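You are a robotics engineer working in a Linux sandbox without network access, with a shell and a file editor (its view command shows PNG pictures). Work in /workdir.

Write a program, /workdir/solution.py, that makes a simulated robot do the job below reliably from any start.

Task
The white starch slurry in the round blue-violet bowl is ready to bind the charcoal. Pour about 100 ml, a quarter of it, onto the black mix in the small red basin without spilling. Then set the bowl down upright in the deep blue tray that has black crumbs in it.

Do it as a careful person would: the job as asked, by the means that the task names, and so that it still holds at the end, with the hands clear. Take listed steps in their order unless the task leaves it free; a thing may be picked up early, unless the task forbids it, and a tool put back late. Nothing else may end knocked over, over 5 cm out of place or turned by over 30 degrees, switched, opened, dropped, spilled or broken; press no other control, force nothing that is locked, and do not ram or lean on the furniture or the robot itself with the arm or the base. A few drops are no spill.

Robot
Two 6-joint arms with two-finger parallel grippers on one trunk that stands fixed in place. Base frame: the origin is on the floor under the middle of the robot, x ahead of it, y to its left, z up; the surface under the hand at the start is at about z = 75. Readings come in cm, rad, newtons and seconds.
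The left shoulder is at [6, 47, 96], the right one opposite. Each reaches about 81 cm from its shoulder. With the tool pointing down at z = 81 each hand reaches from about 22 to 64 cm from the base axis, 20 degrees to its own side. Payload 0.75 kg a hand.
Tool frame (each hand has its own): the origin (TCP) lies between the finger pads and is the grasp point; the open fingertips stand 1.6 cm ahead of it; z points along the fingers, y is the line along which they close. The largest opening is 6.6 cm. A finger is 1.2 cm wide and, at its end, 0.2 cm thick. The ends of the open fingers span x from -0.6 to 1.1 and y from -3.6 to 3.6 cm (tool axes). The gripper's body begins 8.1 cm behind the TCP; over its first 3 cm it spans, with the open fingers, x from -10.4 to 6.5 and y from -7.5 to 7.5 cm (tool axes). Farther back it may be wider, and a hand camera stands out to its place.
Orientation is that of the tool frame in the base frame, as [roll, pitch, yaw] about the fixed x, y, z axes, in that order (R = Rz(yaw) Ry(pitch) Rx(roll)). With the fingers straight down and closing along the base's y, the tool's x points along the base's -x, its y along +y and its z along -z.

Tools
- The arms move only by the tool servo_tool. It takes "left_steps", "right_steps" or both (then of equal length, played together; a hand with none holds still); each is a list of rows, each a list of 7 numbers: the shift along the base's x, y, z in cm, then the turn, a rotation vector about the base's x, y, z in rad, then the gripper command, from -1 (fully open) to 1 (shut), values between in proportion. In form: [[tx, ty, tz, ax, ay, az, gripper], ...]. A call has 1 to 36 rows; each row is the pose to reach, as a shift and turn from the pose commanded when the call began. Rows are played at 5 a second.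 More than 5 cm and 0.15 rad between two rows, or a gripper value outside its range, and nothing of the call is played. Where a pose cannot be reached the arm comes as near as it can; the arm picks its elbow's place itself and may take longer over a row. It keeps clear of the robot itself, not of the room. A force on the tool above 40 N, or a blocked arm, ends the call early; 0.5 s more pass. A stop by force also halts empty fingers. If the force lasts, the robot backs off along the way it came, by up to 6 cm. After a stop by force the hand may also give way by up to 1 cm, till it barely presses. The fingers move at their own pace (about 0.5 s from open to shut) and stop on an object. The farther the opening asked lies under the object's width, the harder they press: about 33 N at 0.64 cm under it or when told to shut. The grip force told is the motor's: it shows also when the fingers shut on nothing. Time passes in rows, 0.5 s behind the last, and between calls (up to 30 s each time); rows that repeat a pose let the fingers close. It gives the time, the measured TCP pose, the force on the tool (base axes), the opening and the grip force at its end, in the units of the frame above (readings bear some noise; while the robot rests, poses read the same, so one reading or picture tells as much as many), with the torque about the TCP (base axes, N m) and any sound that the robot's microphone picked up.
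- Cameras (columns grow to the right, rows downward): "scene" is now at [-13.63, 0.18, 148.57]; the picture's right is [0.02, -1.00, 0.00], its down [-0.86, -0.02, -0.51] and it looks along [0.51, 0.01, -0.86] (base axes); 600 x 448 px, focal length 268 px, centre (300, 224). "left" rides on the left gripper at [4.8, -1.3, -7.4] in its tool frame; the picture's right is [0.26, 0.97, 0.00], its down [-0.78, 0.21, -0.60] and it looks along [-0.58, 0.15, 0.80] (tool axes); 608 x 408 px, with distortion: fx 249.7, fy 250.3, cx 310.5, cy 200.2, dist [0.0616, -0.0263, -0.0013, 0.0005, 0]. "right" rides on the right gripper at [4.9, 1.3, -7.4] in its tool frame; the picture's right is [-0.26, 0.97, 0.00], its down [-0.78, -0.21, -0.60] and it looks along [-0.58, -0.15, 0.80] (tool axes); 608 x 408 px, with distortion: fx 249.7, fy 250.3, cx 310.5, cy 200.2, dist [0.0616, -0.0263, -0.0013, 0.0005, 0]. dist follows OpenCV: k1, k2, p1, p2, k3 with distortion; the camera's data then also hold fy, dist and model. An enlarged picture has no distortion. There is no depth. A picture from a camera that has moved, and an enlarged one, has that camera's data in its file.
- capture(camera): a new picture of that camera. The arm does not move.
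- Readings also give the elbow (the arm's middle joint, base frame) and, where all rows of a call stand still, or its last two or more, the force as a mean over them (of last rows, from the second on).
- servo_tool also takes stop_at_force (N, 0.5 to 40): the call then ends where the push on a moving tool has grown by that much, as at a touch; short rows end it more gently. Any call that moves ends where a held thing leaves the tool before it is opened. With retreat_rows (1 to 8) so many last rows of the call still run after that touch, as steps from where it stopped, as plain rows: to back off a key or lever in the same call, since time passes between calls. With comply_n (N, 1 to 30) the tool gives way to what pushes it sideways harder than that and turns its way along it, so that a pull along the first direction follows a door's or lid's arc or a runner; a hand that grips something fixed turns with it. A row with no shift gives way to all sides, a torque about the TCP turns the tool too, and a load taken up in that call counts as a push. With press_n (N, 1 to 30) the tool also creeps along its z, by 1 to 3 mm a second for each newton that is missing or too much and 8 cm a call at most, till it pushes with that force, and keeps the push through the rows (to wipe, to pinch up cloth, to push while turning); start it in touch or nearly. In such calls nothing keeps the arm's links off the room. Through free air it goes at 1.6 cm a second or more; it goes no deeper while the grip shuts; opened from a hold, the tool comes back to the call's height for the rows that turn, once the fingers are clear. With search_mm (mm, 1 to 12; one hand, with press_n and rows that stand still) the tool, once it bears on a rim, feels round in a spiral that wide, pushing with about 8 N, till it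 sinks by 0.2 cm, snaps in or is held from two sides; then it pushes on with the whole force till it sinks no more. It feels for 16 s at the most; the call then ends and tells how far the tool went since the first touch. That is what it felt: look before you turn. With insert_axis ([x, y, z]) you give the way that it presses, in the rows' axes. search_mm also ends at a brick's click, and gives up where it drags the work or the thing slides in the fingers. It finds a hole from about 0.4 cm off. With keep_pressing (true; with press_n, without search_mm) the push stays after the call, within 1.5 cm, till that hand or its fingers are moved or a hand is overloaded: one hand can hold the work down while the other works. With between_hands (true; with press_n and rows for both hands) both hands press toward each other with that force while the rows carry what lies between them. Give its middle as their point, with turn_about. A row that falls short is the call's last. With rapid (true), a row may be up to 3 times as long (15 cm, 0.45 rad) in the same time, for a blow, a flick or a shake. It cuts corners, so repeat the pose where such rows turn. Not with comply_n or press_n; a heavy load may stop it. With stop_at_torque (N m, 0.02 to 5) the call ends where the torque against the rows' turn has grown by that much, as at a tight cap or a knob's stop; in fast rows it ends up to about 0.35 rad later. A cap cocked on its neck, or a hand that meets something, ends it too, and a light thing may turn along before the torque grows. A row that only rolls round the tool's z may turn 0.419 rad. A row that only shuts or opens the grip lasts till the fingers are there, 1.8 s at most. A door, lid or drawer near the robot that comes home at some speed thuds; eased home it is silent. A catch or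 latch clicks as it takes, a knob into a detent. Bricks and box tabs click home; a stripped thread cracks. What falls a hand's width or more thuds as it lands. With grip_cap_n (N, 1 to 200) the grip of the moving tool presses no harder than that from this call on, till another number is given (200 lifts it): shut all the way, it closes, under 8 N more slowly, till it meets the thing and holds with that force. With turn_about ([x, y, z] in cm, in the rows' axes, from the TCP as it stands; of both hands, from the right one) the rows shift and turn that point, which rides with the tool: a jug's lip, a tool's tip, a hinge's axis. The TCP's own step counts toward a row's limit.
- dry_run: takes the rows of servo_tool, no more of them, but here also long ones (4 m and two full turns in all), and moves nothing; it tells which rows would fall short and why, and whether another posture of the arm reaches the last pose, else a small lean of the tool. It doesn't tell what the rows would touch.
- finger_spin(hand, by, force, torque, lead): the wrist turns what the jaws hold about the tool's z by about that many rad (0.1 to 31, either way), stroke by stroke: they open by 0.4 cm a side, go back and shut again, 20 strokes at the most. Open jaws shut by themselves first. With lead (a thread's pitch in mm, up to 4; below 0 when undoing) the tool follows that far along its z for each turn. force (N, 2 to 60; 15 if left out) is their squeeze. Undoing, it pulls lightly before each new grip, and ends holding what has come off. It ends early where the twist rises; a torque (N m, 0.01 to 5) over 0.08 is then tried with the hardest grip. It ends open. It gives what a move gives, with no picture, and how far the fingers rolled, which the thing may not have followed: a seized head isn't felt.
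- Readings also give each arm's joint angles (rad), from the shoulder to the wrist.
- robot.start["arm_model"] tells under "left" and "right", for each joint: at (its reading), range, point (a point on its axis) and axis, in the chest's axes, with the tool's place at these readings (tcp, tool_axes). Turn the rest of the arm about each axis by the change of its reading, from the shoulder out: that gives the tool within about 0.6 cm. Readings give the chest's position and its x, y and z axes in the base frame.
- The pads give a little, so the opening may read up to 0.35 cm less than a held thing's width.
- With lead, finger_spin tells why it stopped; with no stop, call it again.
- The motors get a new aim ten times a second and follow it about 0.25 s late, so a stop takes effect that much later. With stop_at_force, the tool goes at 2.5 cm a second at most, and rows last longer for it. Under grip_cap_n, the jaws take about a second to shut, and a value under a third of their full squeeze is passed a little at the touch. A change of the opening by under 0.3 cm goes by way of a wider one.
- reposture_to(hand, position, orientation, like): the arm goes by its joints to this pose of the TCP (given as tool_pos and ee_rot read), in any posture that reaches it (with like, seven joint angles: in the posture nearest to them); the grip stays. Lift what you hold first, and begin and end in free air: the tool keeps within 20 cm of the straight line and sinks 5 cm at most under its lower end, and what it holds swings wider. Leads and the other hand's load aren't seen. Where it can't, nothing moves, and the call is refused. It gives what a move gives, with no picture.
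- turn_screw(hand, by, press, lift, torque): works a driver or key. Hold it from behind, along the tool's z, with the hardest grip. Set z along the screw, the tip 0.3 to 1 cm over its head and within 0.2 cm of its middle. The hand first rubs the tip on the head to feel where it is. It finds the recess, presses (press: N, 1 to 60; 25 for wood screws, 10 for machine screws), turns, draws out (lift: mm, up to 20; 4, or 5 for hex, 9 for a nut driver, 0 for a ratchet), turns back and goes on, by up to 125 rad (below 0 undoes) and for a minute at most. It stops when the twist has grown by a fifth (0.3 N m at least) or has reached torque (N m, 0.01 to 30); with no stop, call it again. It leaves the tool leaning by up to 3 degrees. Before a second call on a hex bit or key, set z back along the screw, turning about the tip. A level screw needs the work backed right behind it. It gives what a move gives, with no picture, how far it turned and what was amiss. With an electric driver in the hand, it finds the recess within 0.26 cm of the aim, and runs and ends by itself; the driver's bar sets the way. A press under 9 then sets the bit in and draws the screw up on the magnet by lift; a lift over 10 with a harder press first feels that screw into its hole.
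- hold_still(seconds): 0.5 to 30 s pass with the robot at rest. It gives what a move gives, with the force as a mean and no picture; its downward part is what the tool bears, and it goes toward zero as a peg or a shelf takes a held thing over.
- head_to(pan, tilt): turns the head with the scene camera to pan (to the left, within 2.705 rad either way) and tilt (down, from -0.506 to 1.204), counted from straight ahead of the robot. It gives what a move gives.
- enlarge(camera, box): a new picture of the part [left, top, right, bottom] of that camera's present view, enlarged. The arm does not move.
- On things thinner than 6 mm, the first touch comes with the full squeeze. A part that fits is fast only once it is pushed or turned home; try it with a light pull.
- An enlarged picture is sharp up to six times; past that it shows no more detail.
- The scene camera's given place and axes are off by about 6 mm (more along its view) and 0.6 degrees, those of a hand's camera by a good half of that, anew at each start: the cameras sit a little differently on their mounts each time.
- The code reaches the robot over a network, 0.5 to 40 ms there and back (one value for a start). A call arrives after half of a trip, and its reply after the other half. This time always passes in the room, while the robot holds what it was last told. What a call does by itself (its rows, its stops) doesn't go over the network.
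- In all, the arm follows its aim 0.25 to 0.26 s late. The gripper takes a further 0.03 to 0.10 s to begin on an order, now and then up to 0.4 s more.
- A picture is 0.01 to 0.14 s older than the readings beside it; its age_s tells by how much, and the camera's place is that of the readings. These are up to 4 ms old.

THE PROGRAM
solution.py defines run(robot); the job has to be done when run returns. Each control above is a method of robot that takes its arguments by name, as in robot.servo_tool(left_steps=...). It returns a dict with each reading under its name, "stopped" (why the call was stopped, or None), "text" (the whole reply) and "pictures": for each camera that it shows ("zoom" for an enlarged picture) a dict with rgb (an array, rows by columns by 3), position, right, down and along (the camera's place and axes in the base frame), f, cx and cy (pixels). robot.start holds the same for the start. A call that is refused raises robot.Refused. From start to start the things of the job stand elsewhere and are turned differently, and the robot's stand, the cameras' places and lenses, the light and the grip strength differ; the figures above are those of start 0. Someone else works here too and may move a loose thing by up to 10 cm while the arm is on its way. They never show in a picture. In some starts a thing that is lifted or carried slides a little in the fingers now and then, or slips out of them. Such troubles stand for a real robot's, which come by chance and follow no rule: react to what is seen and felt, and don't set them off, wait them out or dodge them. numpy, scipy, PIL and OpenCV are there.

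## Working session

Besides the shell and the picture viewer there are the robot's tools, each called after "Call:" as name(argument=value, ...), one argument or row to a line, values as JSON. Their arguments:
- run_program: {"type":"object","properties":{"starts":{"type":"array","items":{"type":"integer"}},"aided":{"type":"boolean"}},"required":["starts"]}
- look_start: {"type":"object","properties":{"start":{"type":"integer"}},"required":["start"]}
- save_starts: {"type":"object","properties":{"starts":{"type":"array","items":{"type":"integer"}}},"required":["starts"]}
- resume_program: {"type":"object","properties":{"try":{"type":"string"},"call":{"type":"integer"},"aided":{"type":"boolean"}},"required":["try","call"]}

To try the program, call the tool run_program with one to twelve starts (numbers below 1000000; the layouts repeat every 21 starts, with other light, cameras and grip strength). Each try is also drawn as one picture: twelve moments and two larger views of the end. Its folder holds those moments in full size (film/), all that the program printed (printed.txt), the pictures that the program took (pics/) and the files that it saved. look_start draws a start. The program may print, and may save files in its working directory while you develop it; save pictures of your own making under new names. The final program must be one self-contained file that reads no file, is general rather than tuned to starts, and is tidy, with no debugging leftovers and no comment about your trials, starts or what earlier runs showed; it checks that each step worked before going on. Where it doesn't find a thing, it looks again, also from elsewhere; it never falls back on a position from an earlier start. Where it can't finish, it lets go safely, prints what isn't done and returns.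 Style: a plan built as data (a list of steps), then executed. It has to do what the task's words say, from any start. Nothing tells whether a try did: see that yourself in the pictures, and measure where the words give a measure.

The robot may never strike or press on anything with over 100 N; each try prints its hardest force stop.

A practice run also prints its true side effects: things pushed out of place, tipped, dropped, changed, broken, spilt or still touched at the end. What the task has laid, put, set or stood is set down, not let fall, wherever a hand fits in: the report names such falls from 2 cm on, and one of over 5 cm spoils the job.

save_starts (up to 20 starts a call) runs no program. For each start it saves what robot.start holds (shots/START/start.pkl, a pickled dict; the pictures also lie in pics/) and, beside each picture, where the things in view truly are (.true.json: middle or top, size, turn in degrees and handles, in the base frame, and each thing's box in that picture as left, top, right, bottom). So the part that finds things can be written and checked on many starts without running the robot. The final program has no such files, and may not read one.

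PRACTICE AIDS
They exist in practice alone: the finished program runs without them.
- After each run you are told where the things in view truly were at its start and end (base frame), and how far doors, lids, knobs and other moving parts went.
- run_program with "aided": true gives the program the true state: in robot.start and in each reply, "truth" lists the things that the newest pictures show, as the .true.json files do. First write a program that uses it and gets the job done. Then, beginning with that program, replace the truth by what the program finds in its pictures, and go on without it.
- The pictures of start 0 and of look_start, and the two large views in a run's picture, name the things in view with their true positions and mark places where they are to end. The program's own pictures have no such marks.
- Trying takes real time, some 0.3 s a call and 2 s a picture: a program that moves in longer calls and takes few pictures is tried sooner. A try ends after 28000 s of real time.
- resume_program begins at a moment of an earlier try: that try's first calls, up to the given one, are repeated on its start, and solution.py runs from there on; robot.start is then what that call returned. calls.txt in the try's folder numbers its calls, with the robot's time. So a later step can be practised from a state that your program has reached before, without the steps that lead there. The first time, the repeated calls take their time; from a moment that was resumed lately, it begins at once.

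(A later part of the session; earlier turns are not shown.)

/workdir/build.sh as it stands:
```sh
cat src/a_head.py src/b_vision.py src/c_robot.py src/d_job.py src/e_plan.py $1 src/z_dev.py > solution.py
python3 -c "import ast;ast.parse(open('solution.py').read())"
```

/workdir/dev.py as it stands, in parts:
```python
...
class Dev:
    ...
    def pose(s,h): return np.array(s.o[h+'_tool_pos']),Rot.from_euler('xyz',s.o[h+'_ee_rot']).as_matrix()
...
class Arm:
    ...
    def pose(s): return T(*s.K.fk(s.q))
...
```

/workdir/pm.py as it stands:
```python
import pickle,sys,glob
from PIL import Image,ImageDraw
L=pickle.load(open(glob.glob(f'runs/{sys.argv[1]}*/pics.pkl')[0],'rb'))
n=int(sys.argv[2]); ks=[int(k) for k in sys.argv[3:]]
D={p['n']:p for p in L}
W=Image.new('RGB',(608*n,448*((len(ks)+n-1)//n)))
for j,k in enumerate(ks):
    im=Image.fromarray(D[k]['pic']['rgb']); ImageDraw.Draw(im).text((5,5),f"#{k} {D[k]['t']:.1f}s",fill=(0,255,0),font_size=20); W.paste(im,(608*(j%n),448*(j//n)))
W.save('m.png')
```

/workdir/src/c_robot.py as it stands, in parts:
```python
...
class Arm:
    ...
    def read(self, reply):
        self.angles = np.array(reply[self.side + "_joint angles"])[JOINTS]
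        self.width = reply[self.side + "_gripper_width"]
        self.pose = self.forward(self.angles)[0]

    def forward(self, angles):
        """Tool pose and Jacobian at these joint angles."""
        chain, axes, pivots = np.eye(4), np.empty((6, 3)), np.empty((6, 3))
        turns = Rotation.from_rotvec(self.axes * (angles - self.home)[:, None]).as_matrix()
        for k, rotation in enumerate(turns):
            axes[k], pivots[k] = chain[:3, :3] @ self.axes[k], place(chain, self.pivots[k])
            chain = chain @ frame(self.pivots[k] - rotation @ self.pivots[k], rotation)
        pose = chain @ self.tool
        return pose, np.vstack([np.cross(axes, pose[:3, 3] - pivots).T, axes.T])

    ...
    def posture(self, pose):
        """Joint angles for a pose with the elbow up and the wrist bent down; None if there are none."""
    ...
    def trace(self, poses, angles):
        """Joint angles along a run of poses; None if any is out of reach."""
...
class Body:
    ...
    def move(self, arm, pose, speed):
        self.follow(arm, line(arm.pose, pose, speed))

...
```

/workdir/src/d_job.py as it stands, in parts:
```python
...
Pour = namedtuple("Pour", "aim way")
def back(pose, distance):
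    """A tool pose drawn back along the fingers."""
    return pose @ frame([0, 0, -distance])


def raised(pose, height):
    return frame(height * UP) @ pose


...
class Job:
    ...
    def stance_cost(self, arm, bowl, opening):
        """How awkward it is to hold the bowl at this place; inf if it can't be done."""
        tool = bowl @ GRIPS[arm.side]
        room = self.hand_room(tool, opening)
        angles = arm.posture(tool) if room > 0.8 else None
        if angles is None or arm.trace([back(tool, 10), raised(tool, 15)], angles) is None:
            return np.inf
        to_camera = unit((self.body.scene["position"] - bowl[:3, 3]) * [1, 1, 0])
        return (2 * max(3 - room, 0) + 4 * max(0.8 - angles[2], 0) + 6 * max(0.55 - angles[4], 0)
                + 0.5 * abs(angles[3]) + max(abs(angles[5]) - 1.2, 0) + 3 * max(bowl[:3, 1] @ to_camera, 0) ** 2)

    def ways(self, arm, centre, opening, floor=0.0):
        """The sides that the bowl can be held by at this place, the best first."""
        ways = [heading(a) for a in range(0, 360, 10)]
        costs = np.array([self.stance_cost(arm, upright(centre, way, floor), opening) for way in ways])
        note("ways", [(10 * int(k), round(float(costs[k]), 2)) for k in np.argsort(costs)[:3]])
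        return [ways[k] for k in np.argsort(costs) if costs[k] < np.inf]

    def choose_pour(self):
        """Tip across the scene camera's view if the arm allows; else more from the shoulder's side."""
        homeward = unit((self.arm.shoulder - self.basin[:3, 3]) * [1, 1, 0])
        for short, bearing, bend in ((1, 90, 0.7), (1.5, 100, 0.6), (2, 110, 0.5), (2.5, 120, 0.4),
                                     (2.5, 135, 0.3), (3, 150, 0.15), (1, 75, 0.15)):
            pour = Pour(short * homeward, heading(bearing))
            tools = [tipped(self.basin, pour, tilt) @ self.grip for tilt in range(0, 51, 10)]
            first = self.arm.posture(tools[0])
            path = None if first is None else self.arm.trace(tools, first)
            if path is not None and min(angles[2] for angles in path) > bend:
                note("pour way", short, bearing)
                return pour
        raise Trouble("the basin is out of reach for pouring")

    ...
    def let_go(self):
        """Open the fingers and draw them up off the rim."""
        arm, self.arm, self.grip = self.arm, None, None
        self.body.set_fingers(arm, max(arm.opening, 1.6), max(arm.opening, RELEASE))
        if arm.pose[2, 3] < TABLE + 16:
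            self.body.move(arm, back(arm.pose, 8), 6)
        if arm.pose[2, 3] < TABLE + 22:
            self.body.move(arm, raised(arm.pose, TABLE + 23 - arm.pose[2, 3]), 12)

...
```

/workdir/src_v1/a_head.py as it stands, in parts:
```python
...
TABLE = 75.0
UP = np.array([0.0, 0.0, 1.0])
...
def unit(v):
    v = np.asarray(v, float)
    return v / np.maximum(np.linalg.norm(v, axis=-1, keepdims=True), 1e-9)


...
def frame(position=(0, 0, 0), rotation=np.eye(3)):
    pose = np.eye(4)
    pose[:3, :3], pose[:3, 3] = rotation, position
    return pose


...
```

```bash
cd /workdir && python3 - <<'E'
s=open('src/d_job.py').read()
a=s.index('        angles = arm.posture(tool) if room > 0.8 else None'); b=s.index('    def ways(')
s=s[:a]+'''        angles = arm.posture(tool) if room > 0.8 else None
        path = None if angles is None else arm.trace([tool, back(tool, 10), raised(tool, 16)], angles)
        if path is None:
            return np.inf
        elbow, wrist = np.min(path, axis=0)[[2, 4]]
        to_camera = unit((self.body.scene["position"] - bowl[:3, 3]) * [1, 1, 0])
        return (2 * max(3 - room, 0) + 3 * max(1.0 - elbow, 0) + 6 * max(0.55 - wrist, 0) + 0.5 * abs(angles[3])
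                + max(abs(angles[5]) - 1.2, 0) + 3 * max(bowl[:3, 1] @ to_camera, 0) ** 2)

'''+s[b:]
s=s.replace("TABLE + 22:","TABLE + 20:").replace("TABLE + 23 -","TABLE + 22 -")
open('src/d_job.py','w').write(s)
E
python3 sim.py 2>&1 | grep -v '^Done'; (python3 sim.py 1 & python3 sim.py 2 & python3 sim.py 3 & wait) 2>&1 | grep -v '^Done' | awk '/Could|Not/ || $0 ~ /elbow 0\.[0-4]/'
```

```text
0  t 141 elbow 1.00 wrist 0.80 roll 1.06 dq 0.084 step 3.2 spin 0.078 swingz 94.0 [(30, 0.2), (1, 90), (30, 0.2), (280, 0.23), (310, 0.2)]
1  t 138 elbow 0.91 wrist 0.85 roll 0.98 dq 0.099 step 3.4 spin 0.054 swingz 94.0 [(70, 0.25), (1, 90), (70, 0.25), (260, 0.89), (290, 0.25)]
2  t 139 elbow 1.02 wrist 0.78 roll 0.98 dq 0.081 step 3.3 spin 0.054 swingz 94.0 [(60, 0.24), (1, 90), (60, 0.24), (280, 0.26), (250, 0.29)]
3  t 137 elbow 0.85 wrist 0.67 roll 0.98 dq 0.092 step 3.4 spin 0.054 swingz 93.9 [(110, 0.61), (1, 90), (110, 0.61), (260, 0.27), (290, 0.24)]
4  t 140 elbow 1.06 wrist 0.74 roll 1.04 dq 0.076 step 3.3 spin 0.054 swingz 93.8 [(90, 0.25), (1, 90), (90, 0.25), (270, 0.23), (290, 0.23)]
5  t 139 elbow 1.04 wrist 0.62 roll 0.98 dq 0.096 step 3.3 spin 0.062 swingz 94.0 [(100, 0.28), (1, 90), (100, 0.28), (270, 0.27), (320, 0.16)]
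6  t 140 elbow 0.95 wrist 0.83 roll 0.98 dq 0.086 step 3.4 spin 0.054 swingz 93.9 [(90, 0.27), (1, 90), (90, 0.27), (270, 0.23), (300, 0.2)]
7  t 141 elbow 1.02 wrist 0.93 roll 1.17 dq 0.088 step 3.2 spin 0.063 swingz 94.0 [(50, 0.23), (1, 90), (50, 0.23), (280, 0.23), (330, 0.09)]
Could not let go: the way is out of the right arm's reach.
8  t 141 elbow 0.67 wrist 0.56 roll 1.54 dq 0.149 step 3.3 spin 0.085 swingz 85.7 [(100, 0.27), (1.5, 100), (90, 0.24), (230, 1.75), (320, 2.42)]
9  t 140 elbow 0.96 wrist 0.93 roll 1.05 dq 0.085 step 3.3 spin 0.054 swingz 94.1 [(60, 0.24), (1, 90), (60, 0.24), (270, 0.35), (260, 0.28)]
10  t 140 elbow 1.06 wrist 0.83 roll 1.04 dq 0.067 step 3.2 spin 0.054 swingz 94.1 [(80, 0.24), (1, 90), (80, 0.24), (270, 0.24), (280, 0.24)]
11  t 140 elbow 0.93 wrist 0.74 roll 1.04 dq 0.099 step 3.5 spin 0.054 swingz 94.0 [(110, 0.88), (1, 90), (110, 0.88), (260, 0.28), (270, 0.25)]
12  t 141 elbow 0.85 wrist 0.95 roll 0.98 dq 0.066 step 3.1 spin 0.054 swingz 94.0 [(60, 0.25), (1.5, 100), (60, 0.25), (290, 0.25), (290, 0.2)]
13  t 143 elbow 0.66 wrist 0.84 roll 1.32 dq 0.069 step 3.2 spin 0.054 swingz 93.9 [(80, 0.24), (1, 90), (80, 0.24), (300, 0.24), (330, 0.84)]
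14  t 138 elbow 1.01 wrist 0.79 roll 0.98 dq 0.089 step 3.4 spin 0.054 swingz 94.0 [(80, 0.25), (1, 90), (80, 0.25), (260, 0.5), (260, 0.27)]
15  t 138 elbow 1.01 wrist 0.64 roll 0.98 dq 0.125 step 3.2 spin 0.072 swingz 94.0 [(110, 0.52), (1, 90), (110, 0.52), (250, 0.55), (300, 0.21)]
16  t 138 elbow 0.64 wrist 0.73 roll 1.19 dq 0.133 step 3.6 spin 0.054 swingz 93.9 [(70, 0.24), (1, 90), (70, 0.24), (250, 2.12), (270, 0.31)]
17  t 139 elbow 0.82 wrist 0.52 roll 1.32 dq 0.131 step 3.1 spin 0.055 swingz 94.0 [(120, 0.91), (1, 90), (120, 0.91), (260, 0.31), (240, 0.36)]
18  t 140 elbow 0.98 wrist 1.01 roll 1.06 dq 0.066 step 3.1 spin 0.061 swingz 94.1 [(50, 0.24), (1, 90), (50, 0.24), (300, 0.25), (310, 0.17)]
19  t 140 elbow 1.10 wrist 1.01 roll 1.04 dq 0.066 step 3.1 spin 0.054 swingz 93.9 [(60, 0.25), (1, 90), (60, 0.25), (300, 0.25), (300, 0.22)]
20  t 139 elbow 1.12 wrist 0.76 roll 1.04 dq 0.084 step 3.2 spin 0.054 swingz 93.9 [(90, 0.23), (1, 90), (90, 0.23), (270, 0.24), (300, 0.2)]
Could not let go: the way is out of the right arm's reach.
Could not let go: the way is out of the right arm's reach.
16 ('bowl', array([53., 11.])) t 138 elbow 0.42 wrist 0.79 roll 1.37 dq 0.171 step 3.7 spin 0.054 swingz 94.0 [(90, 0.25), (1, 90), (90, 0.25), (240, 3.46), (270, 0.31)]
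Could not let go: the way is out of the right arm's reach.
```

```bash
cd /workdir && python3 - <<'E'
s=open('src/d_job.py').read()
s=s.replace('''            self.body.move(arm, raised(arm.pose, TABLE + 22 - arm.pose[2, 3]), 12)
''','''            self.body.move(arm, frame((TABLE + 22 - arm.pose[2, 3]) * (UP + 0.5 * arm.homeward(arm.pose))) @ arm.pose, 12)
''')
s=s.replace('''        homeward = unit((self.arm.shoulder - self.basin[:3, 3]) * [1, 1, 0])
''','').replace("Pour(short * homeward,","Pour(short * self.arm.homeward(self.basin),")
open('src/d_job.py','w').write(s)
s=open('src/c_robot.py').read()
s=s.replace('''    def forward(self, angles):''','''    def homeward(self, pose):
        """The level direction from a pose to the shoulder."""
        return unit((self.shoulder - pose[:3, 3]) * [1, 1, 0])

    def forward(self, angles):''')
open('src/c_robot.py','w').write(s)
E
(python3 sim.py & python3 sim.py 1 & python3 sim.py 2 & python3 sim.py 3 & wait) 2>&1 | grep -v '^Done' | awk '/Could|Not/ || $0 ~ /elbow 0\.[0-4]/'; sh build.sh
```

```text
16 ('bowl', array([53., 11.])) t 138 elbow 0.42 wrist 0.79 roll 1.37 dq 0.171 step 3.7 spin 0.054 swingz 94.0 [(90, 0.25), (1, 90), (90, 0.25), (240, 3.46), (270, 0.31)]
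```

Call:
run_program(
  starts=[0,3,4,8],
  aided=true,
)

```text
start 0: the program ran to its end; ended at 173 s after 127 calls; force stops 0; side effects: none; picture: runs/012_start0/film.png
truly, at the start (base frame, cm): purple mixing bowl middle [33.8, 11.3, 80.1], turned -174.0 degrees; red basin middle [50.7, 35.3, 79.1], turned -10.0 degrees; blue tray top [38.9, -30.4, 75.4], turned 99.0 degrees; deep blue tray middle [38.9, -30.4, 78.0], turned 99.0 degrees; steel pipe mould middle [39.5, -36.7, 81.2], turned -158.0 degrees
truly, at the end (base frame, cm): purple mixing bowl middle [41.1, -21.7, 80.5], turned -151.0 degrees; red basin middle [50.7, 35.3, 79.1], turned -10.0 degrees; blue tray top [38.9, -30.4, 75.4], turned 99.0 degrees; low brown carton middle [43.3, 77.5, 79.7], turned 90.0 degrees; steel pipe mould middle [39.5, -36.7, 81.2], turned -158.0 degrees
Done: about 107 ml poured, and the bowl stands in the tray.

start 3: the program ran to its end; ended at 299 s after 237 calls; force stops 1, the hardest at 40 N; side effects: bowl tipped; spilled 97 ml or g; something was spilt; picture: runs/012_start3/film.png
truly, at the start (base frame, cm): purple mixing bowl middle [52.0, -3.0, 80.1], turned 90.0 degrees; red basin middle [56.4, 20.8, 79.1], turned 73.0 degrees; blue tray top [44.5, -35.1, 75.4], turned 167.0 degrees; steel pipe mould middle [50.5, -37.0, 81.2], turned -91.0 degrees; deep blue tray middle [44.5, -35.1, 78.0], turned 167.0 degrees
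truly, at the end (base frame, cm): purple mixing bowl middle [55.6, 20.8, 87.4], turned 62.0 degrees; red basin middle [56.1, 20.0, 79.1], turned 61.0 degrees; blue tray top [44.5, -35.1, 75.4], turned 167.0 degrees; low brown carton middle [48.3, 62.5, 79.7], turned 90.0 degrees
Could not lift the bowl: the bowl did not come up.
Could not put the bowl back on the table: the arm was stopped: stopped in row 3 (left hand): the force on the tool passed its limit at 40 N (the readings are from after the stop); the commanded pose is now the measured one.
Could not carry it to the basin: the basin is not to be seen.
Could not lift the bowl: the bowl hangs badly in the fingers.
Could not carry it to the basin: the basin is not to be seen.
Could not carry it to the basin: the basin is not to be seen.
Could not carry it to the basin: the bowl hangs badly in the fingers.
Could not put the bowl back on the table: the arm was stopped: stopped in row 7 (left hand): the held thing left the tool; the commanded pose is now the measured one.
Could not look over the table: not found: bowl, basin.
Not done: about 4 ml have left the bowl, not 100 ml.
Not done: the bowl does not stand in the tray.

start 4: the program ran to its end; ended at 168 s after 124 calls; force stops 0; side effects: none; picture: runs/012_start4/film.png
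truly, at the start (base frame, cm): purple mixing bowl middle [47.0, 2.0, 80.1], turned 90.0 degrees; red basin middle [49.7, 37.8, 79.1], turned -53.0 degrees; blue tray top [41.9, -35.7, 75.4], turned 79.0 degrees; deep blue tray middle [41.9, -35.7, 78.0], turned 79.0 degrees; steel pipe mould middle [40.3, -41.8, 81.2], turned -178.0 degrees
truly, at the end (base frame, cm): purple mixing bowl middle [47.0, -28.7, 80.5], turned 103.0 degrees; red basin middle [49.7, 37.8, 79.1], turned -53.0 degrees; blue tray top [41.9, -35.7, 75.4], turned 80.0 degrees; steel pipe mould middle [40.3, -41.8, 81.2], turned -178.0 degrees; low brown carton middle [43.3, 67.5, 79.7], turned 90.0 degrees
Done: about 98 ml poured, and the bowl stands in the tray.

start 8: the program ran to its end; ended at 267 s after 274 calls; force stops 1, the hardest at 40 N; side effects: mix tub was pushed out of place; picture: runs/012_start8/film.png
truly, at the start (base frame, cm): purple mixing bowl middle [49.7, 2.5, 80.1], turned 97.0 degrees; red basin middle [58.4, 28.0, 79.1], turned 92.0 degrees; blue tray top [51.7, -32.5, 75.4], turned -97.0 degrees; steel pipe mould middle [53.0, -26.3, 81.2], turned 5.0 degrees
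truly, at the end (base frame, cm): purple mixing bowl middle [51.1, 0.6, 86.8], turned 95.0 degrees; red basin middle [51.2, 0.3, 79.1], turned 115.0 degrees; blue tray top [51.7, -32.5, 75.4], turned -97.0 degrees; low brown carton middle [48.3, 67.5, 79.7], turned 90.0 degrees
Could not aim the lip at the mix: the basin is not to be seen under the bowl.
Could not lift the bowl: the bowl did not come up.
Could not lift the bowl: the bowl did not come up.
Could not aim the lip at the mix: the basin is not to be seen under the bowl.
Could not put the bowl back on the table: the arm was stopped: stopped in row 9 (left hand): the force on the tool passed its limit at 40 N (the readings are from after the stop); the commanded pose is now the measured one.
Could not look over the table: not found: bowl, basin.
Could not look over the table: not found: bowl, basin.
Could not look over the table: not found: bowl, basin.
Not done: about -2 ml have left the bowl, not 100 ml.
Not done: the bowl does not stand in the tray.
```

```bash
cd /workdir && cut -c1-200 runs/012_start3/notes.txt
```

```text
   0.0 #0 == look over the table
  11.7 #5 mount [-0.69,-0.43] -0.88
  11.7 #5 level 406.82 0. [52.04,-2.76,84.78] 0. || true [52.0, -3.0, 80.1] tilt 0
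  11.7 #7 basin [56.3 ,20.97,82.8 ] 0.64
  11.7 #9 tray [ 44.71,-34.91, 80.41] 0.98 pipe [ 50.81,-36.71, 86.91] 0.94
  11.7 #9 == grip the rim with the left hand
  11.7 #9 ways [(110, 0.6), (120, 0.97), (130, 1.66)]
  24.1 #13 stayed [ 0.18,-0.02,-0.2 ] 0.95
  24.1 #14 hand sees [-0.16,-0.25, 0.01] [-0.97,-0.89] 0.43
  25.9 #16 stayed [ 0.26,-0.04,-0.28] 0.93
  33.1 #20 held [52.38,-2.88,84.44] tilt 0.4 seen 0.76 grip [ 9.41,-2.07] [ 0.48,-1.33,-2.92] w 0.59 || true [52.0, -3.0, 80.1] tilt 0
  33.1 #20 == lift the bowl
  35.6 #22 held [52.27,-2.45,85.03] tilt 3.74 seen 0.74 grip [ 9.41,-1.83] [ 0.18,-1.61,-3.94] w 0.59 || true [51.6, -2.4, 80.9] tilt 4
  35.6 #22 TROUBLE the bowl did not come up
  35.6 #22 == right the bowl
  35.6 #22 == put the bowl back on the table
  35.6 #24 basin [57.03,20.05,82.8 ] 0.3
  35.6 #26 tray [ 44.71,-34.91, 80.41] 0.96 pipe [ 50.81,-36.71, 86.91] 0.94
  37.1 #27 STOPPED stopped in row 3 (left hand): the force on the tool passed its limit at 40 N (the readings are from after the stop); the commanded pose is now the measured one time_s: 37.1
left_tool_pos: [48.28, 6.29, 83.41]
left_ee_rot: [-2.77, -0.002, -2.81]
left_contact_force: [-12.1, 8.4, -2.4]
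left_wrist_torque: [-0.12, -0.31, 0.05]
left_gripper_width: 0.59
left_finger_force: 33.4
left_joint angles: [0.703, 0.75, 0.0, 1.227, 0.25, 0.859, 0.899]
left_elbow: [24.9, 30.
  37.1 #27 TROUBLE the arm was stopped: stopped in row 3 (left hand): the force on the tool passed its limit at 40 N (the readings are from after the stop); the commanded pose is now the measured one
  37.1 #27 == lower the bowl by feel
  44.4 #31 == let go
  51.1 #34 == look over the table
  61.3 #39 level 405.39 1.43 [50.2 , 1.82,84.76] 0.03 || true [50.2, 1.6, 80.1] tilt 0
  61.3 #41 basin [56.3 ,20.95,82.8 ] 0.62
  61.3 #43 tray [ 44.71,-34.91, 80.41] 0.98 pipe [ 50.81,-36.71, 86.91] 0.94
  61.3 #43 == grip the rim with the left hand
  61.3 #43 ways [(120, 0.81), (130, 1.64), (110, 1.65)]
  73.5 #47 stayed [ 0.09,-0.03,-0.06] 0.89
  73.5 #48 hand sees [ 0.07,-0.22,-0.18] [-1.51,-0.36] 0.42
  75.5 #50 stayed [ 0.3 ,-0.06,-0.29] 0.89
  82.2 #54 held [50.59, 1.83,84.66] tilt 0.18 seen 0.74 grip [ 9.21,-2.61] [-0.48,-1.83,-3.  ] w 0.45 || true [50.4, 1.6, 80.2] tilt 0
  82.2 #54 == lift the bowl
  84.8 #56 held [50.72, 2.17,85.96] tilt 3.66 seen 0.74 grip [ 9.36,-2.23] [-1.57,-0.51,-4.91] w 0.47 || true [50.2, 2.2, 81.7] tilt 4
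  84.8 #56 == carry it to the basin
  84.8 #58 basin [58.12,21.21,82.8 ] 0.18
  84.8 #58 TROUBLE the basin is not to be seen
  84.8 #58 == right the bowl
  84.8 #58 == put the bowl back on the table
  84.8 #60 basin [58.16,21.28,82.8 ] 0.17
  84.8 #62 tray [ 44.71,-34.92, 80.4 ] 0.97 pipe [ 50.81,-36.72, 86.9 ] 0.94
  84.8 #62 ways [(110, 0.54), (120, 0.9), (100, 1.15)]
  88.1 #64 held [51.35, 2.  ,95.  ] tilt 0.15 seen 0.72 grip [ 9.66,-1.88] [-1.06,-0.19,-6.75] w 0.47 || true [50.5, 1.8, 91.0] tilt 1
  90.5 #66 held [48.03, 0.04,97.43] tilt 1.43 seen 0.77 grip [ 9.25,-2.16] [-1.31,-0.26,-5.97] w 0.47 || true [47.5, -0.3, 93.2] tilt 1
  90.5 #68 basin [50.57,16.76,82.8 ] 0.31
  90.5 #70 tray [ 44.71,-34.91, 80.4 ] 0.96 pipe [ 50.81,-36.71, 86.9 ] 0.95
  93.5 #72 held [47.93,-0.34,92.22] tilt 0.58 seen 0.75 grip [ 9.3,-2.3] [-1.27,-0.49,-4.94] w 0.47 || true [47.4, -0.6, 87.9] tilt 1
  95.8 #74 held [48.1 ,-0.08,87.88] tilt 0.21 seen 0.77 grip [ 9.23,-2.19] [-1.54,-0.54,-5.54] w 0.47 || true [47.6, -0.3, 83.6] tilt 1
  97.5 #76 held [47.83, 0.03,85.43] tilt 0.81 seen 0.78 grip [ 9.34,-2.19] [-1.37,-0.7 ,-4.83] w 0.47 || true [47.3, -0.1, 81.2] tilt 1
  99.1 #78 held [48.13,-0.15,85.86] tilt 0.11 seen 0.75 grip [ 9.24,-2.22] [-1.38,-0.76,-4.53] w 0.46 || true [47.7, -0.3, 81.6] tilt 0
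 101.4 #80 held [48.43,-0.3 ,84.33] tilt 0.82 seen 0.79 grip [ 9.35,-2.09] [-1.39,-0.45,-5.67] w 0.46 || true [47.9, -0.5, 80.2] tilt 1
 101.4 #80 == let go
 109.2 #83 == look over the table
 119.3 #88 level 410.44 -3.62 [47.89,-0.34,84.83] 0.12 || true [47.9, -0.6, 80.1] tilt 0
 119.3 #90 basin [56.29,20.97,82.8 ] 0.66
 119.3 #92 tray [ 44.71,-34.92, 80.4 ] 0.95 pipe [ 50.81,-36.72, 86.9 ] 0.94
 119.3 #92 == grip the rim with the left hand
 119.3 #92 ways [(110, 0.54), (120, 0.93), (100, 1.05)]
 131.4 #96 stayed [ 0.14,-0.  ,-0.17] 0.95
 131.4 #97 hand sees [-0.08,-0.22,-0.06] [-0.79,-0.63] 0.43
 133.4 #99 stayed [ 0.2 ,-0.01,-0.24] 0.93
 140.1 #103 held [48.65,-0.66,84.4 ] tilt 0.48 seen 0.78 grip [ 9.4 ,-2.05] [-0.66,-1.86,-4.28] w 0.54 || true [48.1, -0.8, 80.2] tilt 1
 140.1 #103 == lift the bowl
 142.7 #105 held [49.23,-1.94,84.58] tilt 2.16 seen 0.82 grip [10.84, 0.91] [-1.74,-1.34,-3.05] w 1.15 || true [48.6, -1.9, 80.4] tilt 2
 142.7 #105 TROUBLE the bowl hangs badly in the fingers
 142.7 #105 == right the bowl
 142.7 #105 == put the bowl back on the table
 142.7 #107 basin [56.25,20.93,82.8 ] 0.37
 142.7 #109 tray [ 44.71,-34.91, 80.4 ] 0.96 pipe [ 50.81,-36.71, 86.9 ] 0.94
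 145.4 #111 held [48.44,-0.47,84.41] tilt 0.41 seen 0.79 grip [10.74, 0.83] [-2.62,-1.58,-4.08] w 1.12 || true [48.1, -0.7, 80.1] tilt 0
 145.4 #111 == let go
 152.0 #114 == look over the table
 162.2 #119 level 408.26 -1.44 [48.08,-0.41,84.84] 0.12 || true [48.1, -0.6, 80.1] tilt 0
 162.2 #121 basin [56.29,20.97,82.8 ] 0.64
 162.2 #123 tray [ 44.72,-34.92, 80.4 ] 0.96 pipe [ 50.82,-36.72, 86.9 ] 0.94
 162.2 #123 == grip the rim with the left hand
 162.2 #123 ways [(110, 0.55), (120, 0.9), (100, 1.32)]
 174.5 #127 stayed [ 0.15,-0.01,-0.15] 0.93
 174.5 #128 hand sees [-0.15,-0.21,-0.02] [-0.81,-0.78] 0.42
 176.5 #130 stayed [ 0.24,-0.03,-0.24] 0.94
 183.2 #134 held [48.53,-0.51,84.43] tilt 0.61 seen 0.77 grip [ 9.34,-2.06] [-0.15,-1.09,-3.64] w 0.48 || true [48.1, -0.7, 80.2] tilt 0
 183.2 #134 == lift the bowl
 185.8 #136 held [48.48,-0.08,85.9 ] tilt 4.33 seen 0.74 grip [ 9.38,-1.93] [-1.54,-1.24,-4.33] w 0.45 || true [47.8, 0.0, 81.8] tilt 5
 185.8 #136 == carry it to the basin
 185.8 #138 basin [57.91,21.12,82.8 ] 0.17
 185.8 #138 TROUBLE the basin is not to be seen
 185.8 #138 == right the bowl
 185.8 #138 == put the bowl back on the table
 185.8 #140 basin [57.89,21.15,82.8 ] 0.2
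 185.8 #142 tray [ 44.71,-34.91, 80.41] 0.99 pipe [ 50.81,-36.71, 86.91] 0.94
 188.5 #144 held [48.27,-0.55,85.04] tilt 1.02 seen 0.77 grip [ 9.39,-1.88] [-1.67,-1.16,-5.  ] w 0.45 || true [47.7, -0.8, 80.9] tilt 1
 188.5 #144 == let go
 195.3 #147 == look over the table
 205.7 #152 level 406.41 0.41 [47.74,-0.63,84.82] 0.05 || true [47.7, -0.9, 80.1] tilt 0
 205.7 #154 basin [56.29,20.97,82.8 ] 0.68
 205.7 #156 tray [ 44.72,-34.92, 80.4 ] 0.93 pipe [ 50.82,-36.72, 86.9 ] 0.94
 205.7 #156 == grip the rim with the left hand
 205.7 #156 ways [(110, 0.55), (100, 0.56), (120, 0.93)]
 218.2 #160 stayed [ 0.17,-0.  ,-0.17] 0.94
 218.2 #161 hand sees [-0.13,-0.22,-0.07] [-1.04,-0.68] 0.42
 220.2 #163 stayed [ 0.26,-0.02,-0.25] 0.91
 226.9 #167 held [48.27,-0.71,84.28] tilt 0.53 seen 0.78 grip [ 9.44,-1.98] [ 0.03,-0.8 ,-2.63] w 0.52 || true [47.8, -0.9, 80.1] tilt 0
 226.9 #167 == lift the bowl
 229.4 #169 held [48.3 ,-0.25,86.01] tilt 3.53 seen 0.76 grip [ 9.41,-2.03] [-0.87,-0.96,-3.57] w 0.48 || true [47.6, -0.2, 81.8] tilt 4
 229.4 #169 == carry it to the basin
 229.4 #171 basin [57.67,20.97,82.8 ] 0.19
 229.4 #171 TROUBLE the basin is not to be seen
 229.4 #171 == right the bowl
 229.4 #171 == put the bowl back on the table
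 229.4 #173 basin [57.55,20.93,82.8 ] 0.17
 229.4 #175 tray [ 44.71,-34.91, 80.41] 0.97 pipe [ 50.81,-36.71, 86.91] 0.94
 231.7 #177 held [47.8 ,-0.78,86.35] tilt 0.15 seen 0.77 grip [ 9.39,-2.05] [-0.99,-0.9 ,-3.39] w 0.48 || true [47.3, -0.9, 82.1] tilt 0
 234.2 #179 held [47.66,-0.58,84.79] tilt 1.35 seen 0.77 grip [ 9.34,-1.96] [-1.15,-0.88,-3.85] w 0.48 || true [47.2, -0.9, 80.6] tilt 1
 234.2 #179 == let go
 242.1 #182 == look over the table
 252.5 #187 level 403.24 3.58 [47.22,-0.62,84.72] 0.07 || true [47.1, -0.9, 80.1] tilt 0
 252.5 #189 basin [56.29,20.97,82.8 ] 0.69
 252.5 #191 tray [ 44.71,-34.91, 80.41] 0.95 pipe [ 50.81,-36.71, 86.91] 0.94
 252.5 #191 == grip the rim with the left hand
 252.5 #191 ways [(100, 0.32), (110, 0.55), (120, 0.99)]
 264.4 #195 stayed [ 0.14,-0.03,-0.16] 0.97
 264.4 #196 hand sees [-0.4 ,-0.17, 0.21] [-0.41,-1.03] 0.4
 266.2 #198 stayed [ 0.2 ,-0.04,-0.23] 0.93
 272.9 #202 held [47.64,-0.89,84.41] tilt 0.45 seen 0.77 grip [ 9.47,-1.7 ] [ 0.35,-0.77,-4.34] w 0.67 || true [47.2, -1.1, 80.2] tilt 0
 272.9 #202 == lift the bowl
 275.5 #204 held [47.57,-0.47,86.  ] tilt 4.11 seen 0.78 grip [ 9.46,-1.71] [-1.04,-0.72,-4.6 ] w 0.66 || true [46.9, -0.4, 81.8] tilt 4
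 275.5 #204 == carry it to the basin
 275.5 #206 basin [56.28,20.95,82.8 ] 0.53
 275.5 #206 pour way 1.5 100
 278.3 #208 held [47.62,-0.44,95.55] tilt 0.51 seen 0.79 grip [ 9.34,-1.9 ] [-1.27,-0.64,-3.98] w 0.66 || true [47.3, -0.7, 91.1] tilt 1
 282.9 #210 held [53.69,24.34,92.93] tilt 6.18 seen 0.82 grip [11.32, 1.47] [-8.53,-4.3 , 1.85] w 1.37 || true [53.3, 24.6, 88.5] tilt 6
 282.9 #211 held [53.63,24.31,92.98] tilt 6.18 seen 0.81 grip [11.35, 1.41] [-8.53,-4.34, 2.2 ] w 1.37 || true [53.3, 24.6, 88.5] tilt 6
 282.9 #211 TROUBLE the bowl hangs badly in the fingers
 282.9 #211 == right the bowl
 282.9 #211 == put the bowl back on the table
 282.9 #214 tray [ 44.72,-34.92, 80.4 ] 0.94 pipe [ 50.82,-36.72, 86.9 ] 0.94
 282.9 #214 ways [(100, 0.32), (110, 0.55), (120, 0.99)]
 285.3 #215 STOPPED stopped in row 7 (left hand): the held thing left the tool; the commanded pose is now the measured one time_s: 285.3
left_tool_pos: [53.16, 35.57, 97.14]
left_ee_rot: [-2.555, 0.086, -3.028]
left_contact_force: [-0.6, 1.1, -0.3]
left_mean force: [19.66, -0.48, -0.05]
left_wrist_torque: [-0.17, 0.24, -0.16]
left_gripper_width: 0.0
left_finger_force: 26.3
left_joint angles: [0.014, 0.346, 0.0, 1.513, 0
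 285.3 #215 TROUBLE the arm was stopped: stopped in row 7 (left hand): the held thing left the tool; the commanded pose is now the measured one
 285.3 #215 == let go
 287.4 #216 == look over the table
 294.1 #222 tray [ 44.72,-34.92, 80.4 ] 0.95 pipe [ 50.82,-36.72, 86.9 ] 0.95
 295.7 #227 tray [ 44.64,-34.84, 80.58] 0.9 pipe [ 50.74,-36.64, 87.08] 0.94
 297.5 #232 tray [ 44.71,-35.02, 80.35] 0.96 pipe [ 50.81,-36.92, 86.85] 0.93
 299.1 #237 tray [ 44.76,-34.89, 80.26] 0.97 pipe [ 50.86,-36.69, 86.76] 0.94
 299.1 #237 TROUBLE not found: bowl, basin
```

View /workdir/runs/012_start3/film.png

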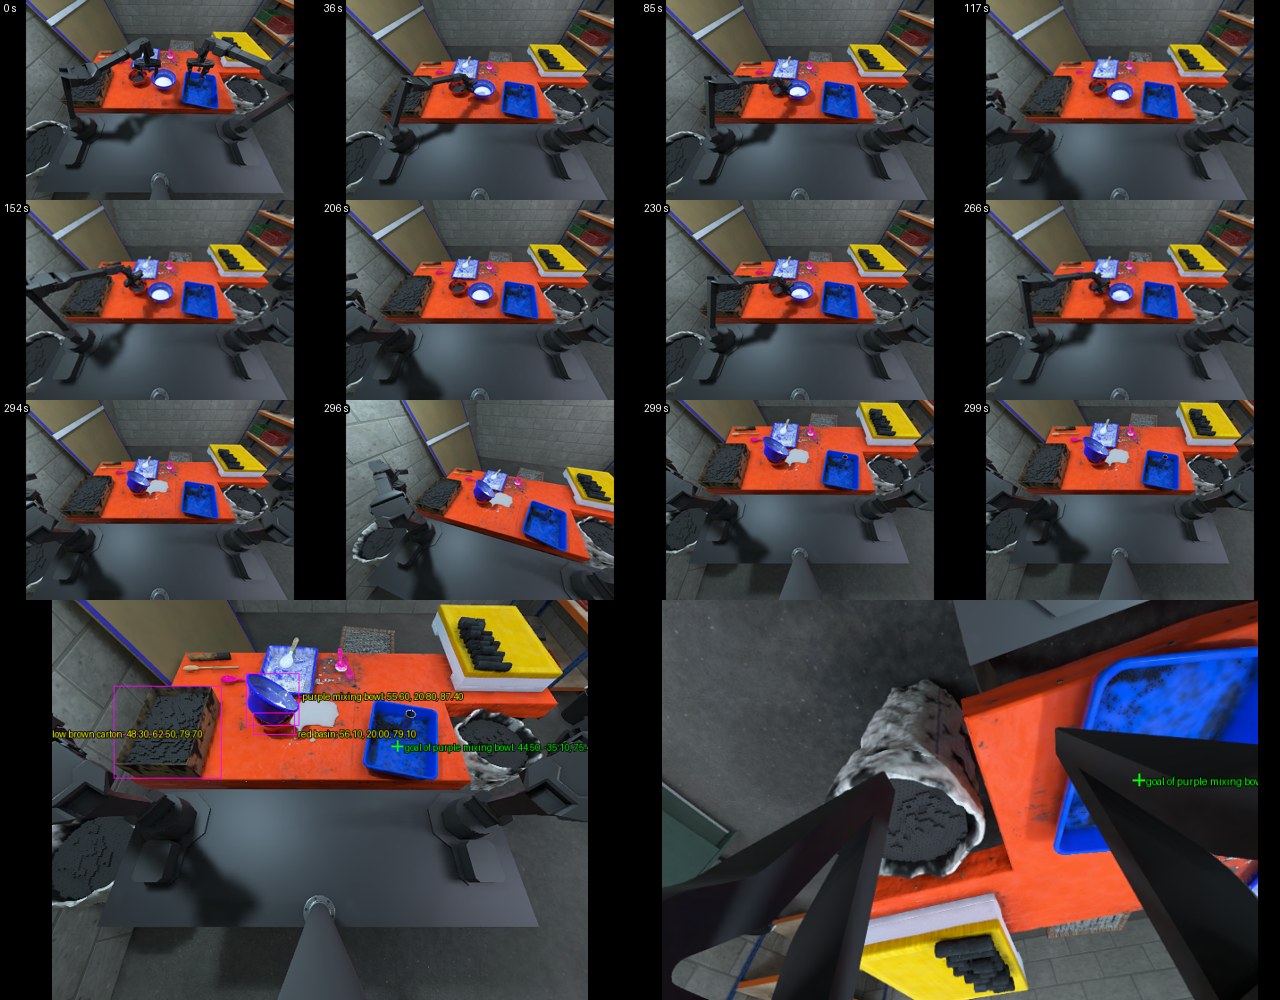

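```bash
cd /workdir && cut -c1-200 runs/012_start8/notes.txt | grep -v '^left\|tray \['; python3 pm.py 012_start3 3 103 105 111 208 210 58
```

```text
   0.0 #0 == look over the table
  12.2 #5 mount [-0.29,-0.16] -0.04
  12.2 #5 level 406.05 0. [49.14, 2.9 ,84.78] 0. || true [49.7, 2.5, 80.1] tilt 0
  12.2 #7 basin [58.87,28.8 ,82.8 ] 0.23
  13.9 #12 level 407.05 -1. [49.1 , 2.79,84.9 ] 0.13 || true [49.7, 2.5, 80.1] tilt 0
  13.9 #14 basin [57.55,28.23,82.8 ] 0.65
  13.9 #16 == grip the rim with the left hand
  13.9 #16 ways [(100, 0.32), (110, 0.55), (90, 0.72)]
  25.8 #20 stayed [ 0.19,-0.03,-0.19] 0.94
  25.8 #21 hand sees [0.69,0.02,0.85] [-0.33, 0.25] 0.43
  27.7 #23 stayed [ 0.25,-0.05,-0.24] 0.91
  34.5 #27 held [49.35, 2.53,84.73] tilt 0.4 seen 0.78 grip [ 9.45,-1.61] [-1.03,-0.42, 4.01] w 0.77 || true [49.7, 2.3, 80.2] tilt 0
  34.5 #27 == lift the bowl
  37.1 #29 held [49.1 , 3.15,86.21] tilt 5.4 seen 0.79 grip [ 9.25,-1.61] [-4.04,-0.61, 4.79] w 0.72 || true [49.5, 3.3, 81.5] tilt 6
  37.1 #29 == carry it to the basin
  37.1 #31 basin [57.51,28.23,82.8 ] 0.57
  37.1 #31 pour way 1 90
  40.0 #33 held [49.27, 3.21,95.3 ] tilt 0.45 seen 0.83 grip [ 9.2 ,-1.61] [-4.1 ,-0.37, 4.58] w 0.72 || true [49.8, 2.9, 90.6] tilt 1
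  45.0 #35 held [56.58,33.5 ,96.51] tilt 1.73 seen 0.81 grip [ 9.54,-1.41] [-5.52, 0.08, 5.86] w 0.79 || true [57.5, 33.3, 91.9] tilt 2
  45.0 #36 held [56.61,33.52,96.49] tilt 1.72 seen 0.81 grip [ 9.53,-1.38] [-5.49, 0.1 , 5.71] w 0.79 || true [57.5, 33.3, 91.9] tilt 2
  45.0 #36 == aim the lip at the mix
  48.6 #38 held [57.13,39.65,97.65] tilt 27.92 seen 0.78 grip [ 9.43,-1.09] [-5.78, 0.63, 4.02] w 0.79 || true [57.7, 41.4, 93.8] tilt 28
  48.6 #40 basin [58.75,28.92,82.8 ] 0.34
  48.6 #41 basin [58.8 ,28.89,82.8 ] 0.31
  48.6 #41 TROUBLE the basin is not to be seen under the bowl
  48.6 #41 == right the bowl
  52.5 #43 held [56.27,33.77,95.17] tilt 2.28 seen 0.75 grip [ 9.64,-1.16] [-7.32, 1.13, 5.99] w 0.85 || true [57.3, 33.7, 90.5] tilt 3
  52.5 #43 == put the bowl back on the table
  52.5 #46 ways [(90, 0.24), (100, 0.32), (110, 0.55)]
  58.1 #48 held [49.25, 2.96,94.6 ] tilt 1.58 seen 0.87 grip [ 9.45,-1.12] [-7.98, 2.06, 3.39] w 0.85 || true [49.8, 2.7, 89.9] tilt 2
  58.1 #50 basin [57.5 ,28.23,82.8 ] 0.58
  60.5 #54 held [49.18, 2.81,91.75] tilt 0.4 seen 0.83 grip [ 9.46,-1.15] [-7.98, 2.  , 3.53] w 0.85 || true [49.8, 2.5, 87.0] tilt 0
  62.6 #56 held [49.28, 2.7 ,87.64] tilt 0.51 seen 0.87 grip [ 9.56,-1.19] [-7.75, 2.1 , 3.07] w 0.85 || true [49.8, 2.4, 83.0] tilt 0
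  64.4 #58 held [49.09, 2.8 ,85.95] tilt 0.42 seen 0.86 grip [ 9.61,-1.17] [-7.61, 1.7 , 4.09] w 0.85 || true [49.7, 2.5, 81.2] tilt 0
  66.8 #60 held [49.38, 2.4 ,85.08] tilt 1.73 seen 0.85 grip [ 9.57,-1.21] [-7.68, 1.62, 4.4 ] w 0.84 || true [50.0, 2.0, 80.3] tilt 2
  66.8 #60 == let go
  74.5 #63 == look over the table
  83.4 #67 level 406.11 -0.06 [49.46, 2.28,84.8 ] 0.02 || true [50.0, 1.9, 80.1] tilt 0
  83.4 #69 basin [58.82,28.79,82.8 ] 0.25
  85.1 #74 level 407.52 -1.47 [49.43, 2.16,84.93] 0.13 || true [50.0, 1.9, 80.1] tilt 0
  85.1 #76 basin [57.52,28.23,82.8 ] 0.63
  85.1 #78 == grip the rim with the left hand
  85.1 #78 ways [(90, 0.24), (100, 0.32), (110, 0.56)]
  97.0 #82 stayed [ 0.23,-0.04,-0.25] 0.91
  97.0 #83 hand sees [ 0.99,-0.1 , 0.61] [-1.15, 0.82] 0.44
  98.8 #85 stayed [ 0.24,-0.04,-0.26] 0.93
 105.7 #89 held [49.7 , 1.89,84.81] tilt 0.5 seen 0.82 grip [ 9.31,-1.97] [-1.78,-1.92, 4.17] w 0.53 || true [50.1, 1.7, 80.2] tilt 1
 105.7 #89 == lift the bowl
 108.2 #91 held [49.3 , 2.48,85.68] tilt 4.86 seen 0.8 grip [ 9.25,-1.96] [-2.73,-2.12, 4.52] w 0.52 || true [49.6, 2.5, 81.0] tilt 5
 108.2 #91 TROUBLE the bowl did not come up
 108.2 #91 == right the bowl
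 108.2 #91 == put the bowl back on the table
 108.2 #93 basin [57.51,28.22,82.8 ] 0.54
 111.2 #97 held [49.66, 2.12,85.  ] tilt 0.99 seen 0.77 grip [ 9.3 ,-1.94] [-2.88,-2.31, 4.3 ] w 0.52 || true [50.2, 1.8, 80.4] tilt 1
 111.2 #97 == let go
 118.0 #100 == look over the table
 127.0 #104 level 405.89 0.16 [49.64, 2.18,84.8 ] 0.01 || true [50.2, 1.8, 80.1] tilt 0
 127.0 #106 basin [58.83,28.8 ,82.8 ] 0.24
 128.7 #111 level 407.14 -1.09 [49.62, 2.06,84.92] 0.13 || true [50.2, 1.8, 80.1] tilt 0
 128.7 #113 basin [57.52,28.23,82.8 ] 0.64
 128.7 #115 == grip the rim with the left hand
 128.7 #115 ways [(90, 0.3), (100, 0.32), (110, 0.56)]
 140.5 #119 stayed [ 0.2 ,-0.03,-0.21] 0.94
 140.5 #120 hand sees [ 1.  ,-0.09, 0.62] [-1.03, 0.87] 0.45
 142.3 #122 stayed [ 0.22,-0.04,-0.22] 0.91
 149.2 #126 held [49.84, 1.86,84.85] tilt 0.51 seen 0.76 grip [ 9.37,-1.89] [-1.87,-1.49, 5.33] w 0.51 || true [50.3, 1.6, 80.2] tilt 1
 149.2 #126 == lift the bowl
 151.8 #128 held [49.83, 1.98,85.59] tilt 6.41 seen 0.88 grip [ 9.55,-1.09] [-6.7,-0.7, 4.5] w 0.7 || true [50.3, 2.2, 80.9] tilt 7
 151.8 #128 TROUBLE the bowl did not come up
 151.8 #128 == right the bowl
 151.8 #128 == put the bowl back on the table
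 151.8 #130 basin [57.54,28.23,82.8 ] 0.53
 154.9 #134 held [49.9 , 1.92,84.98] tilt 0.2 seen 0.88 grip [ 9.65,-1.3 ] [-7.24,-1.1 , 5.4 ] w 0.68 || true [50.6, 1.6, 80.2] tilt 0
 154.9 #134 == let go
 162.4 #137 == look over the table
 171.3 #141 level 407.1 -1.06 [49.94, 2.06,84.82] 0.04 || true [50.6, 1.7, 80.1] tilt 0
 171.3 #143 basin [58.78,28.72,82.8 ] 0.2
 173.0 #148 level 407.57 -1.52 [49.93, 1.94,84.93] 0.12 || true [50.6, 1.7, 80.1] tilt 0
 173.0 #150 basin [57.55,28.22,82.8 ] 0.66
 173.0 #152 == grip the rim with the left hand
 173.0 #152 ways [(100, 0.32), (90, 0.41), (110, 0.57)]
 184.9 #156 stayed [ 0.19,-0.02,-0.2 ] 0.96
 184.9 #157 hand sees [ 0.85,-0.01, 0.73] [-0.89, 0.6 ] 0.4
 186.7 #159 stayed [ 0.25,-0.04,-0.26] 0.89
 193.5 #163 held [50.34, 1.64,84.72] tilt 0.25 seen 0.78 grip [ 9.37,-1.69] [-1.19,-1.66, 3.73] w 0.7 || true [50.7, 1.4, 80.2] tilt 0
 193.5 #163 == lift the bowl
 196.1 #165 held [50.34, 2.26,86.29] tilt 4.48 seen 0.77 grip [ 9.25,-1.62] [-3.23,-1.21, 3.04] w 0.7 || true [50.5, 2.3, 81.8] tilt 5
 196.1 #165 == carry it to the basin
 196.1 #167 basin [57.52,28.23,82.8 ] 0.56
 196.1 #167 pour way 1 90
 198.9 #169 held [50.36, 2.43,95.45] tilt 0.71 seen 0.78 grip [ 9.12,-1.71] [-3.22,-1.31, 3.64] w 0.7 || true [50.8, 2.1, 90.8] tilt 1
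 203.9 #171 held [56.27,33.6 ,97.11] tilt 1. seen 0.77 grip [ 9.53,-1.73] [-3.01,-2.4 , 7.08] w 0.74 || true [57.2, 33.3, 92.5] tilt 1
 203.9 #172 held [56.25,33.6 ,97.12] tilt 0.97 seen 0.8 grip [ 9.53,-1.74] [-3.03,-2.43, 7.17] w 0.74 || true [57.2, 33.3, 92.5] tilt 1
 203.9 #172 == aim the lip at the mix
 207.7 #174 held [57.27,39.6 ,97.61] tilt 27.68 seen 0.82 grip [ 9.33,-1.38] [-3.33,-2.  , 5.37] w 0.74 || true [57.9, 41.3, 93.7] tilt 28
 207.7 #176 basin [58.74,28.91,82.8 ] 0.28
 207.7 #177 basin [58.77,28.91,82.8 ] 0.33
 207.7 #177 TROUBLE the basin is not to be seen under the bowl
 207.7 #177 == right the bowl
 211.6 #179 held [56.26,34.03,96.23] tilt 0.62 seen 0.81 grip [ 9.46,-1.68] [-3.01,-2.45, 7.07] w 0.74 || true [57.2, 33.8, 91.6] tilt 1
 211.6 #179 == put the bowl back on the table
 211.6 #181 basin [58.58,28.67,82.8 ] 0.27
 211.6 #183 ways [(90, 0.23), (100, 0.33), (110, 0.57)]
 217.3 #185 held [50.15, 1.88,92.59] tilt 7.69 seen 0.86 grip [ 9.63,-0.59] [-10.33, -3.24,  5.67] w 0.92 || true [50.6, 2.1, 87.9] tilt 8
 220.1 #190 held [49.99, 1.97,91.35] tilt 0.25 seen 0.81 grip [ 9.73,-0.69] [-10.09, -3.53,  6.81] w 0.92 || true [50.6, 1.6, 86.6] tilt 0
 222.3 #192 held [50.34, 1.41,91.45] tilt 4.37 seen 0.82 grip [ 9.83,-0.99] [-8.58,-3.99, 7.55] w 0.91 || true [51.2, 0.8, 86.6] tilt 5
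 224.5 #194 held [50.61, 1.81,91.32] tilt 11.87 seen 0.82 grip [ 9.93,-0.92] [ 0.61,-2.41, 6.41] w 0.91 || true [51.3, 0.6, 86.8] tilt 12
 227.3 #196 held [50.69, 1.88,91.18] tilt 12.54 seen 0.76 grip [ 9.71,-0.93] [11.16,-0.91, 3.76] w 1.37 || true [51.2, 0.7, 86.8] tilt 13
 229.5 #197 STOPPED stopped in row 9 (left hand): the force on the tool passed its limit at 40 N (the readings are from after the stop); the commanded pose is now the measured one time_s: 229.5
 229.5 #197 TROUBLE the arm was stopped: stopped in row 9 (left hand): the force on the tool passed its limit at 40 N (the readings are from after the stop); the commanded pose is now the measured one
 229.5 #197 == let go
 237.1 #200 == look over the table
 252.5 #226 TROUBLE not found: bowl, basin
 252.5 #226 == look over the table
 259.4 #250 TROUBLE not found: bowl, basin
 259.4 #250 == look over the table
 266.2 #274 TROUBLE not found: bowl, basin
```

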